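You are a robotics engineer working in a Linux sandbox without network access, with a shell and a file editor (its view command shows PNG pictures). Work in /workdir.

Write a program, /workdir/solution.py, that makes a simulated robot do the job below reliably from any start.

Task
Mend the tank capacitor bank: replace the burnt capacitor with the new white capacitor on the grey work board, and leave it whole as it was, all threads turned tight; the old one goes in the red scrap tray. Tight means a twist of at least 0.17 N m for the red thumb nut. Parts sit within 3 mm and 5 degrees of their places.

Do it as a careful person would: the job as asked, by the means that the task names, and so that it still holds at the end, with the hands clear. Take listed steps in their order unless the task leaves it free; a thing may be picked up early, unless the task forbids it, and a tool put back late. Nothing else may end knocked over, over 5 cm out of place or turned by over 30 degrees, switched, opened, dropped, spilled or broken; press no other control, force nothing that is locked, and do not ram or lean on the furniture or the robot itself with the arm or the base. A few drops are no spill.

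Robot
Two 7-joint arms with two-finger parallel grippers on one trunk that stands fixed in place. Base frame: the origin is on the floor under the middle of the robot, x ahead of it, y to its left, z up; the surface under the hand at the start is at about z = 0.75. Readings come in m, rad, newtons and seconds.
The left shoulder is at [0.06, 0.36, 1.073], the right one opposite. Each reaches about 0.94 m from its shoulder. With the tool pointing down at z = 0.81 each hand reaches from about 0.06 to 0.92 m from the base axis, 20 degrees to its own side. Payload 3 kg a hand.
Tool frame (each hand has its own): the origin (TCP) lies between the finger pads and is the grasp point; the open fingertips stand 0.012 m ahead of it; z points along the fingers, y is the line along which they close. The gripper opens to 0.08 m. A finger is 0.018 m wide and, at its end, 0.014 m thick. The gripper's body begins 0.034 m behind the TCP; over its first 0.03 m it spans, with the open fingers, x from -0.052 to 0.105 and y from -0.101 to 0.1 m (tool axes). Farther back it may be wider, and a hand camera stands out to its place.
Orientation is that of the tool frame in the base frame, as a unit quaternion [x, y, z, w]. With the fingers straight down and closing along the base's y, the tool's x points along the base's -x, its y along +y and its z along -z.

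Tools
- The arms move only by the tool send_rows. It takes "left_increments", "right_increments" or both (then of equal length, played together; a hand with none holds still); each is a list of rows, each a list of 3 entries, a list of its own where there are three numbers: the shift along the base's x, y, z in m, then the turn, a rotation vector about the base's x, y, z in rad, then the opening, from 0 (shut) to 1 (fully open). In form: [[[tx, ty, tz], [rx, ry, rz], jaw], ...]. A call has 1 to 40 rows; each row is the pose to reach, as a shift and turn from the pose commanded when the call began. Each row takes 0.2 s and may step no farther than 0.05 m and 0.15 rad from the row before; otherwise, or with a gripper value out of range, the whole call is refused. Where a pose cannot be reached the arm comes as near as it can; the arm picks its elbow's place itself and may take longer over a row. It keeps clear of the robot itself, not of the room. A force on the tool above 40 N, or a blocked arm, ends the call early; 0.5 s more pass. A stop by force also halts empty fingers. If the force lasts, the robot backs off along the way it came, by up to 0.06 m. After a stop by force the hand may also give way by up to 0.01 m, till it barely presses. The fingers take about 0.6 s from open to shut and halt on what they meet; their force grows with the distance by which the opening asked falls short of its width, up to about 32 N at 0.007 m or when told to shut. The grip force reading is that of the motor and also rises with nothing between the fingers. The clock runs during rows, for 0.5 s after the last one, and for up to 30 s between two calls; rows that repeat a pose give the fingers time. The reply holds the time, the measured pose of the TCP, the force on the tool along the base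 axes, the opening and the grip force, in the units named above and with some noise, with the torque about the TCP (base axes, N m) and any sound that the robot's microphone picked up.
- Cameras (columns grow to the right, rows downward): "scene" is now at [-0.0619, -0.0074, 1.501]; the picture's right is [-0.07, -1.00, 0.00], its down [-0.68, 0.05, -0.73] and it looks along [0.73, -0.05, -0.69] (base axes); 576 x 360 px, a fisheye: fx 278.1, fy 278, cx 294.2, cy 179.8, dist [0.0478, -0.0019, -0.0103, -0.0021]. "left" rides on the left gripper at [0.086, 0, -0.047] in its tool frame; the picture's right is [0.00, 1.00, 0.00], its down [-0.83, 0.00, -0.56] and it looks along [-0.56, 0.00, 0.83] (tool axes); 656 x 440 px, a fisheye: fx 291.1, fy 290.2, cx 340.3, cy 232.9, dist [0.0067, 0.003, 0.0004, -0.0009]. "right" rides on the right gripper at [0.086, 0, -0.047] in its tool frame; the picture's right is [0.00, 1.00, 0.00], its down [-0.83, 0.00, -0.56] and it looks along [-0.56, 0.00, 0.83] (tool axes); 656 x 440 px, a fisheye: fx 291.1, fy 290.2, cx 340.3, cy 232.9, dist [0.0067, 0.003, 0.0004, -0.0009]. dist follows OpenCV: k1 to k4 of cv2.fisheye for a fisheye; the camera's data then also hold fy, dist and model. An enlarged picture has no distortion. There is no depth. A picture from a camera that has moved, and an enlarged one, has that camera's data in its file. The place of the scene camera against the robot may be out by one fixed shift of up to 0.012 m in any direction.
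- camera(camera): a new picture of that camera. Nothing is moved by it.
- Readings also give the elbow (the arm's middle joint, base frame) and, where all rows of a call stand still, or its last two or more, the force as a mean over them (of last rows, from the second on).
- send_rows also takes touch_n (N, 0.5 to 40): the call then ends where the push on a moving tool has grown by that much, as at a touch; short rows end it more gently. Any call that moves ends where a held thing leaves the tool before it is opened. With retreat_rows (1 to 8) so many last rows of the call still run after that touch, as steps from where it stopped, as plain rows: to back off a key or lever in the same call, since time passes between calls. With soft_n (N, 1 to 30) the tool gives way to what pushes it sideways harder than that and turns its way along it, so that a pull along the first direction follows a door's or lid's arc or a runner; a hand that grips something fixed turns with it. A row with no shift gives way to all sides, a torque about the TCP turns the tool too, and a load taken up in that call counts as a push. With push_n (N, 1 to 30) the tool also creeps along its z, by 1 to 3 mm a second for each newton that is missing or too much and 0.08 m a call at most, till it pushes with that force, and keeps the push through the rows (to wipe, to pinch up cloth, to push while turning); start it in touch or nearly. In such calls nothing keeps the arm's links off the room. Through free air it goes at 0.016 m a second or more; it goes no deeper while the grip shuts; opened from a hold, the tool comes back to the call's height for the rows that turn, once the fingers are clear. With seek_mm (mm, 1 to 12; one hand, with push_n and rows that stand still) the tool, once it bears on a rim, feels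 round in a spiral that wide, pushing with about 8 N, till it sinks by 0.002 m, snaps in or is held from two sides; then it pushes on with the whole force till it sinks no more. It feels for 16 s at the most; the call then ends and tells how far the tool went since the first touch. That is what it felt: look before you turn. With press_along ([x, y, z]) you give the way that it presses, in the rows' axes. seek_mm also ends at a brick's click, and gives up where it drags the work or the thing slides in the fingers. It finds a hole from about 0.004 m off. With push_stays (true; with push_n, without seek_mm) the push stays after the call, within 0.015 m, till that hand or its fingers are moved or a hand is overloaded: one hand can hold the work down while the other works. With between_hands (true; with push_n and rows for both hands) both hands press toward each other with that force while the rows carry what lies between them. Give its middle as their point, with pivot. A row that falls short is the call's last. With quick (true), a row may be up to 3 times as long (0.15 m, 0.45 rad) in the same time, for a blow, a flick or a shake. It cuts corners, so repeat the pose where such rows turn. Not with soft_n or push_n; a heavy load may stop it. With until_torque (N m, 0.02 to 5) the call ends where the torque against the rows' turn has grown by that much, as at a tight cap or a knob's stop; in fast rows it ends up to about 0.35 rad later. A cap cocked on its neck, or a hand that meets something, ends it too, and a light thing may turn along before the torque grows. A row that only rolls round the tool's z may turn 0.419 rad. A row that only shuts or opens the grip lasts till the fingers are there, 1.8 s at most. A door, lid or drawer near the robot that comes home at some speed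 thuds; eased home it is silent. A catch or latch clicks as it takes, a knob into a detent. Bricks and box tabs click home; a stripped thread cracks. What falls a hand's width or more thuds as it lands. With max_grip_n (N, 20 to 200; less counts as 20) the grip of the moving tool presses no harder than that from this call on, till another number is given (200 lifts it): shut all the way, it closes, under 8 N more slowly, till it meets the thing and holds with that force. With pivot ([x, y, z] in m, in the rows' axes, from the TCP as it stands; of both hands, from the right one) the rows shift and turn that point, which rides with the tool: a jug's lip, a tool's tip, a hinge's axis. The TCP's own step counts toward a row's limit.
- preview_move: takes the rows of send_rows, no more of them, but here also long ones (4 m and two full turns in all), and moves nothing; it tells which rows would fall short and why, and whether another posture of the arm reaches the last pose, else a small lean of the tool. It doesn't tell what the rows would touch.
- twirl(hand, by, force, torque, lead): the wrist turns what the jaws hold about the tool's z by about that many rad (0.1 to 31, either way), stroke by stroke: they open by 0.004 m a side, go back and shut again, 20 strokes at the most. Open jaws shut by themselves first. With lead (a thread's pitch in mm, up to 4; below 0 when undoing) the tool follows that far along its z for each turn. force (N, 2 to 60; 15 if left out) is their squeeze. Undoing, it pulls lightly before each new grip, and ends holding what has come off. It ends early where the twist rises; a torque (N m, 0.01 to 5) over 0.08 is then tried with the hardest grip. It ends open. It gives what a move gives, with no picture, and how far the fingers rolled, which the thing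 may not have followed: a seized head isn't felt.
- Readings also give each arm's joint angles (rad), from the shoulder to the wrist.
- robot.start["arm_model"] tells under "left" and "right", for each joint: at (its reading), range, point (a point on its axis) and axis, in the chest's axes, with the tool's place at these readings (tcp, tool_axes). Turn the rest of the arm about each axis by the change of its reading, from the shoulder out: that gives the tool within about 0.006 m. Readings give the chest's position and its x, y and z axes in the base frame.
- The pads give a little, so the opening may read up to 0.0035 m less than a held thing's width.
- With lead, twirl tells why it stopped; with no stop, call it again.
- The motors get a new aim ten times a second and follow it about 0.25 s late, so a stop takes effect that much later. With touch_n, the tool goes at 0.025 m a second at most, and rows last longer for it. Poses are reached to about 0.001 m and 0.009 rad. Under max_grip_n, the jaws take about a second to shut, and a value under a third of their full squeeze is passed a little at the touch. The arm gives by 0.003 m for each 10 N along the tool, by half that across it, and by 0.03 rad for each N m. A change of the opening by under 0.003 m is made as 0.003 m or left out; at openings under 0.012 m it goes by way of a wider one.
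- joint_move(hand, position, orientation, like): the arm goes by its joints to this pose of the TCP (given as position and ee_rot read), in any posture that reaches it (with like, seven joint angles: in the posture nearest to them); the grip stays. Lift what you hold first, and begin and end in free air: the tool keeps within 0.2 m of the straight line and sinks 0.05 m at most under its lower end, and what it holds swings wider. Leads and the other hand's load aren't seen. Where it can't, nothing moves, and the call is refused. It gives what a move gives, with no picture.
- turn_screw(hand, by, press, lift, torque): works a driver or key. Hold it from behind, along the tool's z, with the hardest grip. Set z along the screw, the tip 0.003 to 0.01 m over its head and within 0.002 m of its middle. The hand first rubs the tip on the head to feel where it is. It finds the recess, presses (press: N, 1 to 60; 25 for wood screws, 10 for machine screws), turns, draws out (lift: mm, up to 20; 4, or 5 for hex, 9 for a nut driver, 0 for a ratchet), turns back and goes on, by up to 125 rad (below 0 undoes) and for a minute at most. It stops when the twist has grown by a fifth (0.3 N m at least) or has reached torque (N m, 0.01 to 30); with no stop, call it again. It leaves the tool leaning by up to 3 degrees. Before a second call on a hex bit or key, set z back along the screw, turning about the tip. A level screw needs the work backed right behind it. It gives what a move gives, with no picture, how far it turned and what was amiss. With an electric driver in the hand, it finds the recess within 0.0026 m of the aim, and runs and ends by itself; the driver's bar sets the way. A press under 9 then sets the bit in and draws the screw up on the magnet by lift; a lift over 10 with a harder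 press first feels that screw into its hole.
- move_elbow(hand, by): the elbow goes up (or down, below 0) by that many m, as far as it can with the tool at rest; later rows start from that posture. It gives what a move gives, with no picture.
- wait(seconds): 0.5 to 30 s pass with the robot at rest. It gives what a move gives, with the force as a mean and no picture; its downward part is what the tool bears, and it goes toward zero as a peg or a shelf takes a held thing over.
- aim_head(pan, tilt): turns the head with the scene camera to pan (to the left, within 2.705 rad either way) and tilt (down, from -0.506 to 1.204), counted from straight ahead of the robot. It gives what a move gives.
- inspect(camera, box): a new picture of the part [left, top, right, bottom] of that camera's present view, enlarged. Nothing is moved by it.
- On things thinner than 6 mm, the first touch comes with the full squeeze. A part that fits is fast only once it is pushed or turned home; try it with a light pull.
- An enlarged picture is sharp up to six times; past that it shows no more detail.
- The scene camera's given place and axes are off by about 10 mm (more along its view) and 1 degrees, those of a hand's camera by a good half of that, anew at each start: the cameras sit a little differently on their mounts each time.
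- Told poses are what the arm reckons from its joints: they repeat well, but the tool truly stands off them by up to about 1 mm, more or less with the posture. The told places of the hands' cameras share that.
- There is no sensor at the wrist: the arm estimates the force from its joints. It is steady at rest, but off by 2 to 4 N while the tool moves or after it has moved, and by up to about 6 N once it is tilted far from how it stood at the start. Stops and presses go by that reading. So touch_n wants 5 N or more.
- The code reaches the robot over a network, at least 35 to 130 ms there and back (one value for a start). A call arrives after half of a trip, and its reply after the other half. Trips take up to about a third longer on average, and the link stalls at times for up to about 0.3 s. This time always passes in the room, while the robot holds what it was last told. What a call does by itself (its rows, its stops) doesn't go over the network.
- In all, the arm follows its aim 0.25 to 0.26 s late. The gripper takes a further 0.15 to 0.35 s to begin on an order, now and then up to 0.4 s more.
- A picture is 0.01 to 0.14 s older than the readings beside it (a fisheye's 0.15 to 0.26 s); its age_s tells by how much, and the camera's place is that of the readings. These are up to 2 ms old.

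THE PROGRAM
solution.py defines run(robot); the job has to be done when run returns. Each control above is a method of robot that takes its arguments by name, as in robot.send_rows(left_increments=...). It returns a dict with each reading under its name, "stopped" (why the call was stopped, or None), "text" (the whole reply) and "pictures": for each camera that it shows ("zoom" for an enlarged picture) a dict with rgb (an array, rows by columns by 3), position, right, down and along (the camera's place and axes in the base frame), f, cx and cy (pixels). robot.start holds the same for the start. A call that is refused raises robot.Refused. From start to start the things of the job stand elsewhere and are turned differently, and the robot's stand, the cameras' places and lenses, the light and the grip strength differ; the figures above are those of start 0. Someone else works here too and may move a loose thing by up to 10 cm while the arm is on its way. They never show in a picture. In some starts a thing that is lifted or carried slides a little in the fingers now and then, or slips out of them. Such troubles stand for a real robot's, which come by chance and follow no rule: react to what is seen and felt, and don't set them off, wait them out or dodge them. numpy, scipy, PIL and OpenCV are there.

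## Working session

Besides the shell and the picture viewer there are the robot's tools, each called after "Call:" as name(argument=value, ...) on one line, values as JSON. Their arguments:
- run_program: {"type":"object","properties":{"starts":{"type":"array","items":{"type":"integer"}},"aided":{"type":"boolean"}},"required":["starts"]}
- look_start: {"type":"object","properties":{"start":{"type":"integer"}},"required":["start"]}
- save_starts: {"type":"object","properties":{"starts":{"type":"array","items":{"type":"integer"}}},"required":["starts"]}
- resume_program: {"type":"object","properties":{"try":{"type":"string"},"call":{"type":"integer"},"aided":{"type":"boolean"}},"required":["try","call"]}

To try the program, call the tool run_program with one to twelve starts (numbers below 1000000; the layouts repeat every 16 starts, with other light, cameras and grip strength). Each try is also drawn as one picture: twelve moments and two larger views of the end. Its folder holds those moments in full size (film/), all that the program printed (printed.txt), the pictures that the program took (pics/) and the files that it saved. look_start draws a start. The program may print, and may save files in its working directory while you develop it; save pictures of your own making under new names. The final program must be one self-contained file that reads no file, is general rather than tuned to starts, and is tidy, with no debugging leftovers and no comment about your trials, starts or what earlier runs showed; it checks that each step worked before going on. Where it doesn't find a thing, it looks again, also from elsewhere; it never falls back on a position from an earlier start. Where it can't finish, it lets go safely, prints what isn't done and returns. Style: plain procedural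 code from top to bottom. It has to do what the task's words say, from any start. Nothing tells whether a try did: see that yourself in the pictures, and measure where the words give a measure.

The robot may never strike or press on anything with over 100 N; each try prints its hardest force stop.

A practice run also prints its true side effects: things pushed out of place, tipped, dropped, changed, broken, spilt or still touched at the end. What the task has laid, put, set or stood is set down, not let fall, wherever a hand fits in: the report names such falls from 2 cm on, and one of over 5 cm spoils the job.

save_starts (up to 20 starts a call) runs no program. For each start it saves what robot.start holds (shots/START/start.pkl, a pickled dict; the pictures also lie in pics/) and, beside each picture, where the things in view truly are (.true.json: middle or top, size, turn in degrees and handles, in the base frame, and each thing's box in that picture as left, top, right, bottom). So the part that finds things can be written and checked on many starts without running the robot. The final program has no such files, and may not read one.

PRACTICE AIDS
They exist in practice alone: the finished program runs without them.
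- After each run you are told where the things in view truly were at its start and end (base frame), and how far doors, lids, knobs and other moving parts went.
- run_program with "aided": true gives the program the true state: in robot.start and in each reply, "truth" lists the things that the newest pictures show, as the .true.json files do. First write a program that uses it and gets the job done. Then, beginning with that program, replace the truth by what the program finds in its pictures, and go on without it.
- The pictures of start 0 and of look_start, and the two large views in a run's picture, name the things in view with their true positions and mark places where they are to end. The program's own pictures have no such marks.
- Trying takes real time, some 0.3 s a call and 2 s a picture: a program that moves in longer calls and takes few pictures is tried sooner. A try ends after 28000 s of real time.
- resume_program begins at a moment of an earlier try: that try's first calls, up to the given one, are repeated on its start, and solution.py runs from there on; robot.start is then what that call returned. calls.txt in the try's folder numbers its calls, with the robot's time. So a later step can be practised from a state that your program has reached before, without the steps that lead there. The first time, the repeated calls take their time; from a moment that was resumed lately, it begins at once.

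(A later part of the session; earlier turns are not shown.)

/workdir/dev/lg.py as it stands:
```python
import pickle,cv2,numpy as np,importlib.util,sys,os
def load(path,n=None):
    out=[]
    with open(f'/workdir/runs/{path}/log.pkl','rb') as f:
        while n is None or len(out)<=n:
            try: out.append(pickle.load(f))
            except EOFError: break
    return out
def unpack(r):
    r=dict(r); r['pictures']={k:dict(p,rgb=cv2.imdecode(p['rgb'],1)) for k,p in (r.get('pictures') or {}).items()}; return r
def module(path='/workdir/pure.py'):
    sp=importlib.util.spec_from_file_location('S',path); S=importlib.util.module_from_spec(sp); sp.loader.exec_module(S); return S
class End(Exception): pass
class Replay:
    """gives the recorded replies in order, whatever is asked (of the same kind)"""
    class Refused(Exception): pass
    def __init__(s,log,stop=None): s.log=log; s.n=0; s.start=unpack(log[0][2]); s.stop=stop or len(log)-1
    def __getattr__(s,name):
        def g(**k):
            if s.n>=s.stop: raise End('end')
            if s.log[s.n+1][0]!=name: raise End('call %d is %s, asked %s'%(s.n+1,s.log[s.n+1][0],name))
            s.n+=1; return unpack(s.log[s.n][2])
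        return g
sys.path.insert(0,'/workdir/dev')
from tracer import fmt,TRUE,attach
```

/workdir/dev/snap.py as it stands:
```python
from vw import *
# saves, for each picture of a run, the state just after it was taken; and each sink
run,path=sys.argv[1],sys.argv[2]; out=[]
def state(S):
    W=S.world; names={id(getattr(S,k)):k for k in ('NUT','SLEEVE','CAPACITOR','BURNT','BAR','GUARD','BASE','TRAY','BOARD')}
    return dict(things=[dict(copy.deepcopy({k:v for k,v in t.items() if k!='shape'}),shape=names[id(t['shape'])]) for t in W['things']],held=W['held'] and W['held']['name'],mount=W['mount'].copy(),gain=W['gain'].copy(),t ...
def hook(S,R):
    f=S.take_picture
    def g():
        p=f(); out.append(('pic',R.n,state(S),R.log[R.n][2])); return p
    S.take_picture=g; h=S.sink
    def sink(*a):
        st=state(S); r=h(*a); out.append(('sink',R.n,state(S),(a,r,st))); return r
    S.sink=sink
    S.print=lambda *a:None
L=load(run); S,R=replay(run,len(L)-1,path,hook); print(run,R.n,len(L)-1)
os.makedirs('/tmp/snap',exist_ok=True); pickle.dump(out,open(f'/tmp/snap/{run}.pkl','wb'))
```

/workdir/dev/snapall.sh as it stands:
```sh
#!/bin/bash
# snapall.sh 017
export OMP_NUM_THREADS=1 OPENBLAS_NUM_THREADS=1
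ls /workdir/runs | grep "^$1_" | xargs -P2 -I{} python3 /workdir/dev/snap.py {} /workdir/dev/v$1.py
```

Call:
run_program(starts=[56,57,58,59,60,61,62,63,64,65,66,67], aided=true)

```text
start 56: the program ran to its end; ended at 909 s after 450 calls; force stops 0; side effects: none; picture: runs/022_start56/film.png
truly, at the start (base frame, m): white capacitor middle [0.802, 0.095, 0.796], turned -135.0 degrees; white capacitor middle [0.776, 0.069, 0.796], turned -135.0 degrees; white capacitor middle [0.654, -0.026, 0.782], turned 121.0 degrees; white capacitor middle [0.725, 0.019, 0.796], turned -135.0 degrees; copper bus bar middle [0.764, 0.057, 0.824], turned -135.0 degrees; blue spacer sleeve middle [0.823, 0.116, 0.828], turned -135.0 degrees; blue spacer sleeve middle [0.704, -0.003, 0.828], turned -135.0 degrees; yellow guard middle [0.764, 0.057, 0.846], turned -135.0 degrees; red thumb nut middle [0.823, 0.116, 0.847], turned -135.0 degrees; red thumb nut middle [0.704, -0.003, 0.847], turned -135.0 degrees; burnt capacitor middle [0.751, 0.044, 0.796], turned -135.0 degrees; red scrap tray top [0.559, -0.099, 0.76], turned -135.0 degrees; red scrap tray middle [0.559, -0.099, 0.77], turned -135.0 degrees; capacitor bank base middle [0.764, 0.057, 0.806], turned -135.0 degrees; tank bank leaflet middle [0.827, -0.183, 0.883], turned -135.0 degrees; grey work board middle [0.764, 0.057, 0.758], turned -135.0 degrees
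truly, at the end (base frame, m): white capacitor middle [0.801, 0.099, 0.796], turned -135.0 degrees; white capacitor middle [0.775, 0.073, 0.796], turned -134.0 degrees; white capacitor middle [0.749, 0.047, 0.796], turned 3.0 degrees; white capacitor middle [0.725, 0.022, 0.796], turned -135.0 degrees; copper bus bar middle [0.763, 0.06, 0.824], turned -134.0 degrees; blue spacer sleeve middle [0.822, 0.119, 0.828], turned -177.0 degrees; blue spacer sleeve middle [0.703, 0.0, 0.828], turned -142.0 degrees; yellow guard middle [0.762, 0.059, 0.846], turned -135.0 degrees; red thumb nut middle [0.821, 0.12, 0.847], turned 56.0 degrees; red thumb nut middle [0.704, 0.0, 0.847], turned 48.0 degrees; burnt capacitor middle [0.559, -0.099, 0.786], turned -157.0 degrees; red scrap tray top [0.559, -0.099, 0.76], turned -135.0 degrees; capacitor bank base middle [0.763, 0.06, 0.806], turned -134.0 degrees; grey work board middle [0.764, 0.057, 0.758], turned -135.0 degrees; tank bank leaflet middle [0.827, -0.183, 0.883], turned -135.0 degrees; red scrap tray middle [0.559, -0.099, 0.77], turned -135.0 degrees
truly, parts that move: bench supply current limit knob turns from 0 (shut) to 270 (open) degrees: 135 at the start, 135 to 135 on the way, 135 at the end
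DROP burnt capacitor t 283.4
Looking for the burnt capacitor again: it slipped out of the fingers.
DROP new capacitor t 340.6
Looking for the new capacitor again: it slipped out of the fingers.
DROP new capacitor t 412.5
Looking for the new capacitor again: it slipped out of the fingers.
The bank is mended.
t 909.0 cpu 69

start 57: the program ran to its end; ended at 753 s after 344 calls; force stops 0; side effects: none; picture: runs/022_start57/film.png
truly, at the start (base frame, m): white capacitor middle [0.802, 0.095, 0.796], turned -135.0 degrees; white capacitor middle [0.776, 0.069, 0.796], turned -135.0 degrees; white capacitor middle [0.643, -0.027, 0.782], turned 134.0 degrees; white capacitor middle [0.725, 0.019, 0.796], turned -135.0 degrees; copper bus bar middle [0.764, 0.057, 0.824], turned -135.0 degrees; blue spacer sleeve middle [0.823, 0.116, 0.828], turned -135.0 degrees; blue spacer sleeve middle [0.704, -0.003, 0.828], turned -135.0 degrees; yellow guard middle [0.764, 0.057, 0.846], turned -135.0 degrees; red thumb nut middle [0.823, 0.116, 0.847], turned -135.0 degrees; red thumb nut middle [0.704, -0.003, 0.847], turned -135.0 degrees; burnt capacitor middle [0.751, 0.044, 0.796], turned -135.0 degrees; red scrap tray top [0.559, -0.099, 0.76], turned -135.0 degrees; tank bank leaflet middle [0.827, -0.183, 0.883], turned -135.0 degrees; red scrap tray middle [0.559, -0.099, 0.77], turned -135.0 degrees; capacitor bank base middle [0.764, 0.057, 0.806], turned -135.0 degrees; grey work board middle [0.764, 0.057, 0.758], turned -135.0 degrees
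truly, at the end (base frame, m): white capacitor middle [0.803, 0.095, 0.796], turned -135.0 degrees; white capacitor middle [0.777, 0.07, 0.796], turned -135.0 degrees; white capacitor middle [0.751, 0.045, 0.796], turned 59.0 degrees; white capacitor middle [0.726, 0.019, 0.796], turned -135.0 degrees; copper bus bar middle [0.764, 0.058, 0.824], turned -136.0 degrees; blue spacer sleeve middle [0.824, 0.117, 0.828], turned 179.0 degrees; blue spacer sleeve middle [0.704, -0.003, 0.828], turned 180.0 degrees; yellow guard middle [0.713, 0.11, 0.765], turned -129.0 degrees; red thumb nut middle [0.771, 0.186, 0.762], turned 104.0 degrees; red thumb nut middle [0.637, 0.05, 0.762], turned 121.0 degrees; burnt capacitor middle [0.559, -0.099, 0.786], turned 164.0 degrees; red scrap tray top [0.559, -0.099, 0.76], turned -135.0 degrees; capacitor bank base middle [0.764, 0.057, 0.806], turned -135.0 degrees; grey work board middle [0.764, 0.057, 0.758], turned -135.0 degrees; tank bank leaflet middle [0.827, -0.183, 0.883], turned -135.0 degrees; red scrap tray middle [0.559, -0.099, 0.77], turned -135.0 degrees
truly, parts that move: bench supply voltage knob turns from 0 (shut) to 270 (open) degrees: 0 at the start, 0 to 0 on the way, 0 at the end
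DROP guard t 366.9
Looking for the guard again: it slipped out of the fingers.
DROP guard t 411.3
Looking for the guard again: it slipped out of the fingers.
Looking for the guard again: the fingers did not close on it.
Looking for the guard again: the fingers did not close on it.
Looking for the guard again: the fingers did not close on it.
Looking for the guard again: the fingers did not close on it.
Looking for the guard again: the fingers did not close on it.
Looking for the guard again: the fingers did not close on it.
Looking for the guard again: the fingers did not close on it.
Looking for the guard again: the fingers did not close on it.
Stopped: the guard does not go where it belongs. Not done: putting the bank together, tightening the nuts.
t 753.2 cpu 198

start 58: the program ran to its end; ended at 783 s after 377 calls; force stops 0; side effects: none; picture: runs/022_start58/film.png
truly, at the start (base frame, m): white capacitor middle [0.802, 0.095, 0.796], turned -135.0 degrees; white capacitor middle [0.776, 0.069, 0.796], turned -135.0 degrees; white capacitor middle [0.752, 0.147, 0.782], turned 106.0 degrees; white capacitor middle [0.725, 0.019, 0.796], turned -135.0 degrees; copper bus bar middle [0.764, 0.057, 0.824], turned -135.0 degrees; blue spacer sleeve middle [0.704, -0.003, 0.828], turned -135.0 degrees; yellow guard middle [0.764, 0.057, 0.846], turned -135.0 degrees; red thumb nut middle [0.823, 0.116, 0.847], turned -135.0 degrees; red thumb nut middle [0.704, -0.003, 0.847], turned -135.0 degrees; burnt capacitor middle [0.751, 0.044, 0.796], turned -135.0 degrees; red scrap tray top [0.559, -0.099, 0.76], turned -135.0 degrees; red scrap tray middle [0.559, -0.099, 0.77], turned -135.0 degrees; tank bank leaflet middle [0.821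, -0.193, 0.883], turned -136.0 degrees
truly, at the end (base frame, m): white capacitor middle [0.799, 0.098, 0.796], turned -134.0 degrees; white capacitor middle [0.774, 0.072, 0.796], turned -134.0 degrees; white capacitor middle [0.749, 0.046, 0.796], turned 20.0 degrees; white capacitor middle [0.725, 0.021, 0.796], turned -134.0 degrees; copper bus bar middle [0.761, 0.059, 0.824], turned -134.0 degrees; blue spacer sleeve middle [0.82, 0.12, 0.828], turned -111.0 degrees; blue spacer sleeve middle [0.704, -0.002, 0.827], turned -174.0 degrees; yellow guard middle [0.762, 0.058, 0.846], turned -134.0 degrees; red thumb nut middle [0.82, 0.12, 0.847], turned 58.0 degrees; red thumb nut middle [0.703, -0.001, 0.847], turned -50.0 degrees; burnt capacitor middle [0.559, -0.101, 0.786], turned 165.0 degrees; red scrap tray top [0.558, -0.1, 0.76], turned -135.0 degrees; capacitor bank base middle [0.762, 0.059, 0.806], turned -134.0 degrees; grey work board middle [0.764, 0.056, 0.758], turned -135.0 degrees; tank bank leaflet middle [0.821, -0.193, 0.883], turned -136.0 degrees; red scrap tray middle [0.558, -0.1, 0.77], turned -135.0 degrees
truly, parts that move: bench supply voltage knob turns from 0 (shut) to 270 (open) degrees: 0 at the start, 0 to 0 on the way, 0 at the end
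DROP new capacitor t 291.4
Looking for the new capacitor again: it slipped out of the fingers.
Looking for the sleeve 2 again: it is not where it was.
The bank is mended.
t 783.2 cpu 41

start 59: the program ran to its end; ended at 883 s after 446 calls; force stops 0; side effects: none; picture: runs/022_start59/film.png
truly, at the start (base frame, m): white capacitor middle [0.802, 0.095, 0.796], turned -135.0 degrees; white capacitor middle [0.776, 0.069, 0.796], turned -135.0 degrees; white capacitor middle [0.709, 0.117, 0.782], turned -99.0 degrees; white capacitor middle [0.725, 0.019, 0.796], turned -135.0 degrees; copper bus bar middle [0.764, 0.057, 0.824], turned -135.0 degrees; blue spacer sleeve middle [0.823, 0.116, 0.828], turned -135.0 degrees; blue spacer sleeve middle [0.704, -0.003, 0.828], turned -135.0 degrees; yellow guard middle [0.764, 0.057, 0.846], turned -135.0 degrees; red thumb nut middle [0.823, 0.116, 0.847], turned -135.0 degrees; red thumb nut middle [0.704, -0.003, 0.847], turned -135.0 degrees; burnt capacitor middle [0.751, 0.044, 0.796], turned -135.0 degrees; red scrap tray top [0.559, -0.099, 0.76], turned -135.0 degrees; tank bank leaflet middle [0.817, -0.196, 0.883], turned -137.0 degrees; red scrap tray middle [0.559, -0.099, 0.77], turned -135.0 degrees; capacitor bank base middle [0.764, 0.057, 0.806], turned -135.0 degrees; grey work board middle [0.764, 0.057, 0.758], turned -135.0 degrees
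truly, at the end (base frame, m): white capacitor middle [0.803, 0.097, 0.796], turned -136.0 degrees; white capacitor middle [0.777, 0.071, 0.796], turned -135.0 degrees; white capacitor middle [0.751, 0.046, 0.796], turned -159.0 degrees; white capacitor middle [0.726, 0.021, 0.796], turned -135.0 degrees; copper bus bar middle [0.764, 0.059, 0.824], turned -135.0 degrees; blue spacer sleeve middle [0.824, 0.117, 0.828], turned 168.0 degrees; blue spacer sleeve middle [0.704, 0.0, 0.828], turned -160.0 degrees; yellow guard middle [0.764, 0.058, 0.846], turned -136.0 degrees; red thumb nut middle [0.824, 0.117, 0.847], turned 33.0 degrees; red thumb nut middle [0.704, -0.001, 0.847], turned 34.0 degrees; burnt capacitor middle [0.56, -0.099, 0.786], turned 165.0 degrees; red scrap tray top [0.559, -0.098, 0.76], turned -135.0 degrees; capacitor bank base middle [0.764, 0.058, 0.806], turned -135.0 degrees; grey work board middle [0.764, 0.057, 0.758], turned -135.0 degrees; tank bank leaflet middle [0.817, -0.196, 0.883], turned -137.0 degrees; red scrap tray middle [0.559, -0.098, 0.77], turned -135.0 degrees
truly, parts that move: bench supply voltage knob turns from 0 (shut) to 270 (open) degrees: 0 at the start, 0 to 0 on the way, 0 at the end
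Looking for the nut 2 again: it slipped out of the fingers.
Looking for the guard again: it slipped out of the fingers.
DROP new capacitor t 368.0
Looking for the new capacitor again: it slipped out of the fingers.
DROP nut 1 t 583.0
Looking for the nut 1 again: it slipped out of the fingers.
The bank is mended.
t 883.2 cpu 53

start 60: the program ran to its end; ended at 369 s after 185 calls; force stops 0; side effects: none; picture: runs/022_start60/film.png
truly, at the start (base frame, m): white capacitor middle [0.802, 0.095, 0.796], turned -135.0 degrees; white capacitor middle [0.776, 0.069, 0.796], turned -135.0 degrees; white capacitor middle [0.664, 0.057, 0.782], turned 66.0 degrees; white capacitor middle [0.725, 0.019, 0.796], turned -135.0 degrees; copper bus bar middle [0.764, 0.057, 0.824], turned -135.0 degrees; blue spacer sleeve middle [0.704, -0.003, 0.828], turned -135.0 degrees; yellow guard middle [0.764, 0.057, 0.846], turned -135.0 degrees; red thumb nut middle [0.823, 0.116, 0.847], turned -135.0 degrees; red thumb nut middle [0.704, -0.003, 0.847], turned -135.0 degrees; burnt capacitor middle [0.751, 0.044, 0.796], turned -135.0 degrees; red scrap tray top [0.595, -0.057, 0.76], turned -18.0 degrees; red scrap tray middle [0.595, -0.057, 0.77], turned -18.0 degrees; tank bank leaflet middle [0.827, -0.183, 0.883], turned -135.0 degrees; capacitor bank base middle [0.764, 0.057, 0.806], turned -135.0 degrees; gate transformer board middle [0.838, -0.444, 0.764], turned 40.0 degrees; grey work board middle [0.764, 0.057, 0.758], turned -135.0 degrees
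truly, at the end (base frame, m): white capacitor middle [0.802, 0.094, 0.796], turned -135.0 degrees; white capacitor middle [0.777, 0.068, 0.796], turned -135.0 degrees; white capacitor middle [0.626, 0.036, 0.782], turned 71.0 degrees; white capacitor middle [0.726, 0.017, 0.796], turned -130.0 degrees; copper bus bar middle [0.78, 0.244, 0.758], turned -135.0 degrees; blue spacer sleeve middle [0.703, 0.164, 0.759], turned -148.0 degrees; blue spacer sleeve middle [0.656, 0.119, 0.759], turned -135.0 degrees; yellow guard middle [0.653, 0.168, 0.759], turned -135.0 degrees; red thumb nut middle [0.775, 0.181, 0.762], turned -24.0 degrees; red thumb nut middle [0.6, 0.062, 0.756], turned 111.0 degrees; burnt capacitor middle [0.596, -0.058, 0.786], turned -77.0 degrees; red scrap tray top [0.595, -0.058, 0.76], turned -18.0 degrees; red scrap tray middle [0.595, -0.058, 0.77], turned -18.0 degrees; capacitor bank base middle [0.764, 0.056, 0.806], turned -135.0 degrees; grey work board middle [0.764, 0.056, 0.758], turned -135.0 degrees; tank bank leaflet middle [0.827, -0.183, 0.883], turned -135.0 degrees
DROP nut 2 t 178.6
Looking for the nut 2 again: it slipped out of the fingers.
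DROP new capacitor t 347.4
Stopped: the hand cannot get to where it is needed. Not done: fitting the new capacitor, putting the bank together, tightening the nuts.
The new capacitor may not be where it was meant to rest: the hand cannot get to where it is needed.
t 368.6 cpu 20

start 61: the program ran to its end; ended at 753 s after 358 calls; force stops 0; side effects: none; picture: runs/022_start61/film.png
truly, at the start (base frame, m): white capacitor middle [0.802, 0.095, 0.796], turned -135.0 degrees; white capacitor middle [0.776, 0.069, 0.796], turned -135.0 degrees; white capacitor middle [0.615, 0.004, 0.782], turned -35.0 degrees; white capacitor middle [0.725, 0.019, 0.796], turned -135.0 degrees; copper bus bar middle [0.764, 0.057, 0.824], turned -135.0 degrees; blue spacer sleeve middle [0.823, 0.116, 0.828], turned -135.0 degrees; blue spacer sleeve middle [0.704, -0.003, 0.828], turned -135.0 degrees; yellow guard middle [0.764, 0.057, 0.846], turned -135.0 degrees; red thumb nut middle [0.823, 0.116, 0.847], turned -135.0 degrees; red thumb nut middle [0.704, -0.003, 0.847], turned -135.0 degrees; burnt capacitor middle [0.751, 0.044, 0.796], turned -135.0 degrees; red scrap tray top [0.559, -0.099, 0.76], turned -135.0 degrees; red scrap tray middle [0.559, -0.099, 0.77], turned -135.0 degrees; tank bank leaflet middle [0.827, -0.183, 0.883], turned -135.0 degrees; capacitor bank base middle [0.764, 0.057, 0.806], turned -135.0 degrees; grey work board middle [0.764, 0.057, 0.758], turned -135.0 degrees
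truly, at the end (base frame, m): white capacitor middle [0.8, 0.095, 0.796], turned -135.0 degrees; white capacitor middle [0.775, 0.07, 0.796], turned -135.0 degrees; white capacitor middle [0.75, 0.044, 0.796], turned -94.0 degrees; white capacitor middle [0.724, 0.019, 0.796], turned -135.0 degrees; copper bus bar middle [0.762, 0.058, 0.824], turned -135.0 degrees; blue spacer sleeve middle [0.822, 0.117, 0.828], turned -180.0 degrees; blue spacer sleeve middle [0.703, -0.002, 0.828], turned 158.0 degrees; yellow guard middle [0.762, 0.057, 0.846], turned -135.0 degrees; red thumb nut middle [0.821, 0.117, 0.847], turned 96.0 degrees; red thumb nut middle [0.703, -0.002, 0.847], turned 53.0 degrees; burnt capacitor middle [0.559, -0.101, 0.786], turned 165.0 degrees; red scrap tray top [0.559, -0.099, 0.76], turned -135.0 degrees; capacitor bank base middle [0.762, 0.057, 0.806], turned -135.0 degrees; grey work board middle [0.764, 0.056, 0.758], turned -135.0 degrees; tank bank leaflet middle [0.827, -0.183, 0.883], turned -135.0 degrees; red scrap tray middle [0.559, -0.099, 0.77], turned -135.0 degrees
truly, parts that move: bench supply current limit knob turns from 0 (shut) to 270 (open) degrees: 135 at the start, 135 to 135 on the way, 135 at the end; bench supply voltage knob turns from 0 (shut) to 270 (open) degrees: 0 at the start, 0 to 0 on the way, 0 at the end
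DROP guard t 369.7
Looking for the guard again: it slipped out of the fingers.
DROP nut 1 t 452.0
Looking for the nut 1 again: it slipped out of the fingers.
The bank is mended.
t 752.6 cpu 34

start 62: the program ran to its end; ended at 728 s after 350 calls; force stops 0; side effects: none; picture: runs/022_start62/film.png
truly, at the start (base frame, m): white capacitor middle [0.802, 0.095, 0.796], turned -135.0 degrees; white capacitor middle [0.776, 0.069, 0.796], turned -135.0 degrees; white capacitor middle [0.744, -0.086, 0.782], turned -149.0 degrees; white capacitor middle [0.725, 0.019, 0.796], turned -135.0 degrees; copper bus bar middle [0.764, 0.057, 0.824], turned -135.0 degrees; blue spacer sleeve middle [0.823, 0.116, 0.828], turned -135.0 degrees; blue spacer sleeve middle [0.704, -0.003, 0.828], turned -135.0 degrees; yellow guard middle [0.764, 0.057, 0.846], turned -135.0 degrees; red thumb nut middle [0.823, 0.116, 0.847], turned -135.0 degrees; red thumb nut middle [0.704, -0.003, 0.847], turned -135.0 degrees; burnt capacitor middle [0.751, 0.044, 0.796], turned -135.0 degrees; red scrap tray top [0.622, -0.136, 0.76], turned -46.0 degrees; red scrap tray middle [0.622, -0.136, 0.77], turned -46.0 degrees; tank bank leaflet middle [0.827, -0.183, 0.883], turned -135.0 degrees
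truly, at the end (base frame, m): white capacitor middle [0.803, 0.096, 0.796], turned -136.0 degrees; white capacitor middle [0.778, 0.072, 0.796], turned -136.0 degrees; white capacitor middle [0.752, 0.046, 0.796], turned -74.0 degrees; white capacitor middle [0.727, 0.021, 0.796], turned -136.0 degrees; copper bus bar middle [0.765, 0.059, 0.824], turned -136.0 degrees; blue spacer sleeve middle [0.825, 0.117, 0.828], turned -178.0 degrees; blue spacer sleeve middle [0.705, 0.0, 0.827], turned 155.0 degrees; yellow guard middle [0.766, 0.059, 0.846], turned -135.0 degrees; red thumb nut middle [0.825, 0.117, 0.847], turned 81.0 degrees; red thumb nut middle [0.705, 0.0, 0.847], turned -84.0 degrees; burnt capacitor middle [0.624, -0.136, 0.786], turned 165.0 degrees; red scrap tray top [0.623, -0.135, 0.76], turned -46.0 degrees; capacitor bank base middle [0.765, 0.059, 0.806], turned -136.0 degrees; grey work board middle [0.764, 0.057, 0.758], turned -135.0 degrees; tank bank leaflet middle [0.827, -0.183, 0.883], turned -135.0 degrees; red scrap tray middle [0.623, -0.135, 0.77], turned -46.0 degrees
DROP new capacitor t 300.2
Looking for the new capacitor again: it slipped out of the fingers.
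The bank is mended.
t 728.1 cpu 29

start 63: the program ran to its end; ended at 634 s after 337 calls; force stops 0; side effects: none; picture: runs/022_start63/film.png
truly, at the start (base frame, m): white capacitor middle [0.802, 0.095, 0.796], turned -135.0 degrees; white capacitor middle [0.776, 0.069, 0.796], turned -135.0 degrees; white capacitor middle [0.689, -0.124, 0.782], turned 26.0 degrees; white capacitor middle [0.725, 0.019, 0.796], turned -135.0 degrees; copper bus bar middle [0.764, 0.057, 0.824], turned -135.0 degrees; blue spacer sleeve middle [0.823, 0.116, 0.828], turned -135.0 degrees; blue spacer sleeve middle [0.704, -0.003, 0.828], turned -135.0 degrees; yellow guard middle [0.764, 0.057, 0.846], turned -135.0 degrees; red thumb nut middle [0.823, 0.116, 0.847], turned -135.0 degrees; red thumb nut middle [0.704, -0.003, 0.847], turned -135.0 degrees; burnt capacitor middle [0.751, 0.044, 0.796], turned -135.0 degrees; red scrap tray top [0.559, -0.099, 0.76], turned -135.0 degrees; red scrap tray middle [0.559, -0.099, 0.77], turned -135.0 degrees; tank bank leaflet middle [0.827, -0.183, 0.883], turned -135.0 degrees
truly, at the end (base frame, m): white capacitor middle [0.803, 0.095, 0.796], turned -135.0 degrees; white capacitor middle [0.778, 0.07, 0.796], turned -135.0 degrees; white capacitor middle [0.545, 0.007, 0.766], turned 36.0 degrees; white capacitor middle [0.758, 0.017, 0.787], turned -63.0 degrees; copper bus bar middle [0.677, 0.142, 0.758], turned -135.0 degrees; blue spacer sleeve middle [0.728, 0.136, 0.765], turned -134.0 degrees; blue spacer sleeve middle [0.673, 0.118, 0.762], turned -121.0 degrees; yellow guard middle [0.651, 0.169, 0.759], turned -135.0 degrees; red thumb nut middle [0.775, 0.181, 0.762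], turned 99.0 degrees; red thumb nut middle [0.639, 0.045, 0.762], turned 59.0 degrees; burnt capacitor middle [0.56, -0.099, 0.786], turned 165.0 degrees; red scrap tray top [0.559, -0.099, 0.76], turned -135.0 degrees; red scrap tray middle [0.559, -0.099, 0.77], turned -135.0 degrees; capacitor bank base middle [0.765, 0.057, 0.806], turned -135.0 degrees; grey work board middle [0.764, 0.057, 0.758], turned -135.0 degrees; tank bank leaflet middle [0.827, -0.183, 0.883], turned -135.0 degrees
DROP new capacitor t 291.6
Looking for the new capacitor again: it slipped out of the fingers.
Looking for the new capacitor again: the fingers needed more room round it.
Looking for the new capacitor again: the fingers needed more room round it.
Looking for the new capacitor again: the fingers needed more room round it.
DROP new capacitor t 461.9
Looking for the new capacitor again: it slipped out of the fingers.
Looking for the new capacitor again: the fingers needed more room round it.
Looking for the new capacitor again: the fingers needed more room round it.
Stopped: the new capacitor does not go where it belongs. Not done: fitting the new capacitor, putting the bank together, tightening the nuts.
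t 633.8 cpu 119

start 64: the program ran to its end; ended at 293 s after 141 calls; force stops 0; side effects: bank burnt was dropped, not set down; picture: runs/022_start64/film.png
truly, at the start (base frame, m): white capacitor middle [0.802, 0.095, 0.796], turned -135.0 degrees; white capacitor middle [0.776, 0.069, 0.796], turned -135.0 degrees; white capacitor middle [0.697, 0.091, 0.782], turned -169.0 degrees; white capacitor middle [0.725, 0.018, 0.796], turned -135.0 degrees; copper bus bar middle [0.764, 0.057, 0.824], turned -135.0 degrees; blue spacer sleeve middle [0.823, 0.116, 0.828], turned -135.0 degrees; blue spacer sleeve middle [0.704, -0.003, 0.828], turned -135.0 degrees; yellow guard middle [0.764, 0.057, 0.846], turned -135.0 degrees; red thumb nut middle [0.823, 0.116, 0.847], turned -135.0 degrees; red thumb nut middle [0.704, -0.003, 0.847], turned -135.0 degrees; burnt capacitor middle [0.751, 0.044, 0.796], turned -135.0 degrees; red scrap tray top [0.641, -0.112, 0.76], turned -99.0 degrees; red scrap tray middle [0.641, -0.112, 0.77], turned -99.0 degrees; tank bank leaflet middle [0.827, -0.184, 0.883], turned -135.0 degrees; capacitor bank base middle [0.764, 0.057, 0.806], turned -135.0 degrees; grey work board middle [0.764, 0.057, 0.758], turned -135.0 degrees
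truly, at the end (base frame, m): white capacitor middle [0.802, 0.095, 0.796], turned -135.0 degrees; white capacitor middle [0.777, 0.069, 0.796], turned -135.0 degrees; white capacitor middle [0.697, 0.091, 0.782], turned -169.0 degrees; white capacitor middle [0.725, 0.019, 0.796], turned -135.0 degrees; copper bus bar middle [0.578, 0.04, 0.758], turned -135.0 degrees; blue spacer sleeve middle [0.701, 0.164, 0.759], turned -135.0 degrees; blue spacer sleeve middle [0.655, 0.12, 0.759], turned -136.0 degrees; yellow guard middle [0.653, 0.167, 0.759], turned -135.0 degrees; red thumb nut middle [0.774, 0.182, 0.762], turned 98.0 degrees; red thumb nut middle [0.638, 0.046, 0.762], turned 156.0 degrees; burnt capacitor middle [0.743, -0.085, 0.769], turned -63.0 degrees; red scrap tray top [0.639, -0.114, 0.76], turned -100.0 degrees; tank bank leaflet middle [0.827, -0.184, 0.883], turned -135.0 degrees; capacitor bank base middle [0.764, 0.057, 0.806], turned -135.0 degrees; red scrap tray middle [0.639, -0.114, 0.77], turned -100.0 degrees; grey work board middle [0.764, 0.057, 0.758], turned -135.0 degrees
truly, parts that move: bench supply voltage knob turns from 0 (shut) to 270 (open) degrees: 0 at the start, 0 to 0 on the way, 0 at the end
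DROP burnt capacitor t 261.7
Looking for the burnt capacitor again: it slipped out of the fingers.
Stopped: the fingers cannot get round the burnt capacitor. Not done: putting the burnt capacitor in the tray, fitting the new capacitor, putting the bank together, tightening the nuts.
t 292.6 cpu 22

start 65: the program ran to its end; ended at 646 s after 265 calls; force stops 0; side effects: none; picture: runs/022_start65/film.png
truly, at the start (base frame, m): white capacitor middle [0.802, 0.095, 0.796], turned -135.0 degrees; white capacitor middle [0.776, 0.069, 0.796], turned -135.0 degrees; white capacitor middle [0.83, 0.013, 0.782], turned -85.0 degrees; white capacitor middle [0.725, 0.019, 0.796], turned -135.0 degrees; copper bus bar middle [0.764, 0.057, 0.824], turned -135.0 degrees; blue spacer sleeve middle [0.823, 0.116, 0.828], turned -135.0 degrees; blue spacer sleeve middle [0.704, -0.003, 0.828], turned -135.0 degrees; yellow guard middle [0.764, 0.057, 0.846], turned -135.0 degrees; red thumb nut middle [0.823, 0.116, 0.847], turned -135.0 degrees; red thumb nut middle [0.704, -0.003, 0.847], turned -135.0 degrees; burnt capacitor middle [0.751, 0.044, 0.796], turned -135.0 degrees; red scrap tray top [0.559, -0.099, 0.76], turned -135.0 degrees; red scrap tray middle [0.559, -0.099, 0.77], turned -135.0 degrees; tank bank leaflet middle [0.83, -0.187, 0.883], turned -136.0 degrees; capacitor bank base middle [0.764, 0.057, 0.806], turned -135.0 degrees; grey work board middle [0.764, 0.057, 0.758], turned -135.0 degrees
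truly, at the end (base frame, m): white capacitor middle [0.802, 0.096, 0.796], turned -135.0 degrees; white capacitor middle [0.776, 0.07, 0.796], turned -135.0 degrees; white capacitor middle [0.83, 0.013, 0.782], turned -85.0 degrees; white capacitor middle [0.725, 0.019, 0.796], turned -135.0 degrees; copper bus bar middle [0.764, 0.057, 0.824], turned -135.0 degrees; blue spacer sleeve middle [0.823, 0.117, 0.828], turned -135.0 degrees; blue spacer sleeve middle [0.704, -0.002, 0.828], turned -135.0 degrees; yellow guard middle [0.657, 0.141, 0.762], turned -69.0 degrees; red thumb nut middle [0.774, 0.182, 0.762], turned 98.0 degrees; red thumb nut middle [0.634, 0.05, 0.762], turned 116.0 degrees; burnt capacitor middle [0.751, 0.045, 0.796], turned -135.0 degrees; red scrap tray top [0.559, -0.099, 0.76], turned -135.0 degrees; capacitor bank base middle [0.764, 0.057, 0.806], turned -135.0 degrees; grey work board middle [0.764, 0.057, 0.758], turned -135.0 degrees; red scrap tray middle [0.559, -0.099, 0.77], turned -135.0 degrees; tank bank leaflet middle [0.83, -0.187, 0.883], turned -136.0 degrees
truly, parts that move: bench supply current limit knob turns from 0 (shut) to 270 (open) degrees: 135 at the start, 135 to 135 on the way, 135 at the end
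DROP guard t 195.4
Looking for the guard again: it slipped out of the fingers.
Looking for the guard again: the fingers did not close on it.
Looking for the guard again: the fingers did not close on it.
Looking for the guard again: the fingers did not close on it.
Looking for the guard again: the fingers did not close on it.
Looking for the guard again: the fingers did not close on it.
Looking for the guard again: the fingers did not close on it.
Looking for the guard again: the fingers did not close on it.
Looking for the guard again: the fingers did not close on it.
Looking for the guard again: the fingers did not close on it.
Stopped: the guard does not go where it belongs. Not done: taking the bank apart, putting the burnt capacitor in the tray, fitting the new capacitor, putting the bank together, tightening the nuts.
t 645.7 cpu 191

start 66: the program ran to its end; ended at 913 s after 461 calls; force stops 0; side effects: none; picture: runs/022_start66/film.png
truly, at the start (base frame, m): white capacitor middle [0.802, 0.095, 0.796], turned -135.0 degrees; white capacitor middle [0.776, 0.069, 0.796], turned -135.0 degrees; white capacitor middle [0.667, -0.073, 0.782], turned 123.0 degrees; white capacitor middle [0.725, 0.019, 0.796], turned -135.0 degrees; copper bus bar middle [0.764, 0.057, 0.824], turned -135.0 degrees; blue spacer sleeve middle [0.823, 0.116, 0.828], turned -135.0 degrees; blue spacer sleeve middle [0.704, -0.003, 0.828], turned -135.0 degrees; yellow guard middle [0.764, 0.057, 0.846], turned -135.0 degrees; red thumb nut middle [0.823, 0.116, 0.847], turned -135.0 degrees; red thumb nut middle [0.704, -0.003, 0.847], turned -135.0 degrees; burnt capacitor middle [0.751, 0.044, 0.796], turned -135.0 degrees; red scrap tray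 top [0.559, -0.099, 0.76], turned -135.0 degrees; red scrap tray middle [0.559, -0.099, 0.77], turned -135.0 degrees; tank bank leaflet middle [0.827, -0.183, 0.883], turned -135.0 degrees; capacitor bank base middle [0.764, 0.057, 0.806], turned -135.0 degrees; gate transformer board middle [0.838, -0.444, 0.764], turned 40.0 degrees
truly, at the end (base frame, m): white capacitor middle [0.803, 0.094, 0.796], turned -135.0 degrees; white capacitor middle [0.777, 0.069, 0.796], turned -135.0 degrees; white capacitor middle [0.752, 0.044, 0.796], turned 78.0 degrees; white capacitor middle [0.727, 0.018, 0.796], turned -135.0 degrees; copper bus bar middle [0.764, 0.056, 0.824], turned -135.0 degrees; blue spacer sleeve middle [0.824, 0.115, 0.828], turned 179.0 degrees; blue spacer sleeve middle [0.705, -0.003, 0.828], turned 179.0 degrees; yellow guard middle [0.764, 0.056, 0.846], turned -135.0 degrees; red thumb nut middle [0.824, 0.116, 0.847], turned -114.0 degrees; red thumb nut middle [0.705, -0.003, 0.847], turned 97.0 degrees; burnt capacitor middle [0.559, -0.101, 0.786], turned -77.0 degrees; red scrap tray top [0.559, -0.099, 0.76], turned -135.0 degrees; capacitor bank base middle [0.764, 0.057, 0.806], turned -135.0 degrees; grey work board middle [0.764, 0.056, 0.758], turned -135.0 degrees; tank bank leaflet middle [0.827, -0.183, 0.883], turned -135.0 degrees; red scrap tray middle [0.559, -0.099, 0.77], turned -135.0 degrees
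truly, parts that move: bench supply voltage knob turns from 0 (shut) to 270 (open) degrees: 0 at the start, 0 to 0 on the way, 0 at the end
DROP nut 2 t 184.6
Looking for the nut 2 again: it slipped out of the fingers.
The bank is mended.
t 913.0 cpu 37

start 67: the program ran to its end; ended at 910 s after 405 calls; force stops 0; side effects: none; picture: runs/022_start67/film.png
truly, at the start (base frame, m): white capacitor middle [0.802, 0.095, 0.796], turned -135.0 degrees; white capacitor middle [0.776, 0.069, 0.796], turned -135.0 degrees; white capacitor middle [0.645, -0.123, 0.782], turned 136.0 degrees; white capacitor middle [0.725, 0.019, 0.796], turned -135.0 degrees; copper bus bar middle [0.764, 0.057, 0.824], turned -135.0 degrees; blue spacer sleeve middle [0.823, 0.116, 0.828], turned -135.0 degrees; blue spacer sleeve middle [0.704, -0.003, 0.828], turned -135.0 degrees; yellow guard middle [0.764, 0.057, 0.846], turned -135.0 degrees; red thumb nut middle [0.823, 0.116, 0.847], turned -135.0 degrees; red thumb nut middle [0.704, -0.003, 0.847], turned -135.0 degrees; burnt capacitor middle [0.751, 0.044, 0.796], turned -135.0 degrees; red scrap tray top [0.559, -0.099, 0.76], turned -135.0 degrees; tank bank leaflet middle [0.827, -0.183, 0.883], turned -135.0 degrees; red scrap tray middle [0.559, -0.099, 0.77], turned -135.0 degrees; capacitor bank base middle [0.764, 0.057, 0.806], turned -135.0 degrees; grey work board middle [0.764, 0.057, 0.758], turned -135.0 degrees
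truly, at the end (base frame, m): white capacitor middle [0.802, 0.095, 0.796], turned -135.0 degrees; white capacitor middle [0.777, 0.07, 0.796], turned -134.0 degrees; white capacitor middle [0.752, 0.044, 0.796], turned -153.0 degrees; white capacitor middle [0.727, 0.019, 0.796], turned -134.0 degrees; copper bus bar middle [0.765, 0.057, 0.824], turned -134.0 degrees; blue spacer sleeve middle [0.823, 0.117, 0.828], turned 169.0 degrees; blue spacer sleeve middle [0.705, -0.003, 0.828], turned -179.0 degrees; yellow guard middle [0.764, 0.058, 0.846], turned -135.0 degrees; red thumb nut middle [0.823, 0.117, 0.847], turned 102.0 degrees; red thumb nut middle [0.705, -0.002, 0.847], turned 53.0 degrees; burnt capacitor middle [0.56, -0.102, 0.786], turned -75.0 degrees; red scrap tray top [0.559, -0.1, 0.76], turned -135.0 degrees; capacitor bank base middle [0.764, 0.057, 0.806], turned -135.0 degrees; grey work board middle [0.764, 0.056, 0.758], turned -135.0 degrees; supply lead plug middle [0.98, 0.032, 0.753], turned -135.0 degrees; tank bank leaflet middle [0.827, -0.183, 0.883], turned -135.0 degrees
DROP new capacitor t 303.9
Looking for the new capacitor again: it slipped out of the fingers.
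DROP guard t 432.7
Looking for the guard again: it slipped out of the fingers.
Looking for the nut 1 again: it slipped out of the fingers.
Stopped: the nut 2 does not get tight. Not done: tightening the nuts.
t 910.2 cpu 51
```

```bash
cd /workdir; (dev/snapall.sh 022 > /tmp/snap022.txt 2>&1 &); grep -v "track_bank\|track_load" runs/022_start67/trace.txt | sed -n '/transfer nut 2 (/,$p' | cut -c1-150| tail -42; cat dev/t38.py | cut -c1-220
```

```text
 483.1 264 > transfer nut 2 (0.084,0.0908)
 485.8 266    aim plan_grasp nut 2 (0.084,0.0908) 0.05 = <94.8 80.4 14.8 y90.1 l0.0> 
 491.4 270    lift nut 2 = None grip [-0.1  0.  14.3]
 494.1 272    aim plan_release nut 2 (0.084,0.0908) 0.014 = <84.0 -0.9 104.4 y90.1 l0.0> 
 497.0 274    sink 0.8604 0.008 = 0.001072 F[-0.5, 2.0, -1.3]
 499.4 277    height_on_stud nut 2 = 0.09086 
 499.4 277 > transfer nut 1 (-0.084,0.0908)
 502.6 279    aim plan_grasp nut 1 (-0.084,0.0908) 0.05 = <-96.5 80.0 14.1 y90.1 l0.0> 
 507.9 283    lift nut 1 = None grip [-0.1 -0.  14.3]
 512.5 287 > find nut 1
 515.8 289    search nut 1 (pic) = (<-93.9 52.2 -0.4 y-123.3 l0.0>,1) 
 521.5 293    search nut 1 (pic,pic) 0.06 = (<-94.2 52.7 -0.4 y-124.0 l0.0>,1) 
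 521.5 293    search nut 1 (pic,pic) 0.06 = (<-94.6 51.8 -0.5 y-125.1 l6.2>,1) 
 521.5 293    examine nut 1 <-93.9 52.2 -0.4 y-123.3 l0.0> = True <-94.2 52.7 -0.4 y-124.0 l0.0> loose
 530.2 301    aim plan_grasp nut 1 (-0.084,0.0908) 0.05 = <-94.2 52.7 16.4 y105.1 l25.8> 
 536.4 305    lift nut 1 = None grip [ 7.2  0.  14.6]
 539.1 309    aim plan_release nut 1 (-0.084,0.0908) 0.014 = <-84.4 -0.7 106.7 y90.1 l25.6> 
 543.4 312    sink 0.8627 0.008 = -0.0007162 F[-1.1, 1.7, -0.7]
 545.8 315    height_on_stud nut 1 = 0.09071 
 545.8 315 > run_down nut 1
 551.0 317    aim plan_turn nut 1 1 0.04 = <-84.5 -1.7 106.4 y-148.5 l0.0> 
 551.0 317    height_on_stud nut 1 = 0.09049 
 606.5 334    aim plan_turn nut 1 1 0.04 = <-84.8 -2.0 100.9 y-148.5 l0.0> 
 606.5 334    height_on_stud nut 1 = 0.0853 
 606.5 334 > run_down nut 2
 608.7 336    aim plan_turn nut 2 1 0.04 = <83.1 -2.6 106.4 y-136.9 l0.0> 
 608.7 336    height_on_stud nut 2 = 0.09119 
 666.4 353    aim plan_turn nut 2 1 0.04 = <84.0 0.3 101.2 y-136.7 l0.0> 
 666.4 353    height_on_stud nut 2 = 0.0858 
 666.4 353 > tighten nut 1
 670.9 355    aim plan_turn nut 1 0.3 0.04 = <-84.0 -0.0 100.9 y103.3 l0.0> 
 726.7 365 > tighten nut 2
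 728.7 367    aim plan_turn nut 2 0.3 0.04 = <83.9 1.1 101.4 y115.0 l0.0> 
 906.5 402 > withdraw
from lg import *
import glob,re
for run in sorted(glob.glob('/workdir/runs/'+sys.argv[1]+'_*')):
    run=os.path.basename(run); tr=open(f'/workdir/runs/{run}/trace.txt').read()
    m=re.search(r' (\d+) > tighten',tr)
    if not m: continue
    L=load(run); o=[]
    for i in range(int(m[1]),len(L)):
        n,k,r=L[i]
        if n=='camera':
            T=r['truth']; T=T['things'] if isinstance(T,dict) else T
            b=[t for t in T if t['name']=='capacitor bank base']; ns=sorted([t for t in T if t['name']=='red thumb nut'],key=lambda t:-t['centre'][0])
            s='[%s]'%' '.join('%s%d'%('F' if t['centre'][0]>0.76 else 'N',(t['yaw']-b[0]['yaw'])%360) for t in ns) if b else '[]'
            if not o or o[-1]!=s: o.append(s)
        elif n=='twirl': o.append('tw%.1f%s'%(float(re.search(r'rolled: (\S+)',r['text'])[1]),'!' if r['stopped'] else ''))
        elif n=='send_rows' and k['left_increments'][-1][1][2]<-5 and k['left_increments'][-1][2]==0: o.append('S%.2f'%r['left_wrist_torque'][2])
    print(run[4:],*o)
```

```bash
cd /workdir; grep "> " runs/022_start66/trace.txt | grep -v "aim\|search\|track\|examine\|spot\|survey\|bank_in"| cut -c1-100 | tail -24;  grep -v "track_bank" runs/022_start60/trace.txt | tail -8 | cut -c1-150; cat dev/calls.py | cut -c1-250
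```

```text
 188.2 70 > find nut 2
 228.3 99 > find nut 2
 257.5 126 > find nut 2
 286.9 148 > find nut 2
 324.8 177 > find nut 2
 354.3 200 > find nut 2
 362.2 206 > transfer guard parked
 384.4 219 > transfer sleeve 1 parked
 402.6 232 > transfer sleeve 2 parked
 420.9 245 > transfer bus bar parked
 438.4 258 > transfer burnt capacitor tray
 459.2 273 > transfer new capacitor (-0.018,0.014)
 484.2 289 > transfer bus bar (0,0.06)
 508.5 307 > transfer sleeve 2 (0.084,0.063)
 542.5 327 > transfer sleeve 1 (-0.084,0.063)
 562.0 340 > transfer guard (0,0.081)
 580.2 353 > transfer nut 2 (0.084,0.0908)
 605.2 371 > transfer nut 1 (-0.084,0.0908)
 624.4 386 > run_down nut 1
 678.6 403 > run_down nut 2
 738.4 422 > tighten nut 1
 824.9 438 > tighten nut 2
 885.5 450 > tighten nut 1
 909.1 458 > withdraw
 331.4 161    aim plan_release burnt capacitor tray 0.014 = <-199.6 38.1 47.5 y90.0 l0.1> 
 334.0 163    sink 0.8035 0.008 = 4.794e-05 F[2.1, 0.3, 3.6]
 336.2 166 > transfer new capacitor (-0.018,0.014)
 338.8 168    aim plan_grasp new capacitor (-0.018,0.014) 0.05 = <-70.4 70.6 42.0 y90.0 l0.0> 
 344.2 172    lift new capacitor = None grip [-0.5  0.  41.9]
 349.6 176    track_load = None grip [-0.5  0.  41.9]
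 349.6 176    aim plan_release new capacitor (-0.018,0.014) 0.014 = <-18.3 -0.7 55.9 y30.0 l0.1> 
 353.7 179 > withdraw
from lg import *
import re
from scipy.spatial.transform import Rotation as Rot
def show(run,a,b):
    L=load(run)
    for i in range(a,min(b,len(L))):
        n,k,r=L[i]
        if n=='camera': print(i,'camera'); continue
        if 'refused' in r: print(i,n,r); continue
        d=''
        if n=='send_rows' and 'left_increments' in k:
            rows=k['left_increments']; d='%d rows to %s rz %.2f jaw %.0f %s'%(len(rows),(np.array(rows[-1][0])*1e3).round(1),rows[-1][1][2],rows[-1][2]*80,{x:y for x,y in k.items() if x!='left_increments'} or '')
        if n=='twirl': d=' | '.join(l for l in r['text'].split('\n') if re.match('fingers|strokes|stopped',l))[:110]
        if 'left_position' not in r: print(i,n,r['text'][:100]); continue
        P=np.linalg.inv(TRUE)@np.r_[r['left_position'],1]
        print(i,r['t'],d or n,'->',(P[:3]*1e3).round(1),'o%.1f'%(r['left_opening']*1e3),'F',r['left_wrist_force'],'Tz',r['left_wrist_torque'][2],(r['stopped'] or '')[:50],'SOUND' if 'sound' in r['text'] else '')
if __name__=='__main__': show(sys.argv[1],int(sys.argv[2]),int(sys.argv[3]))
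```

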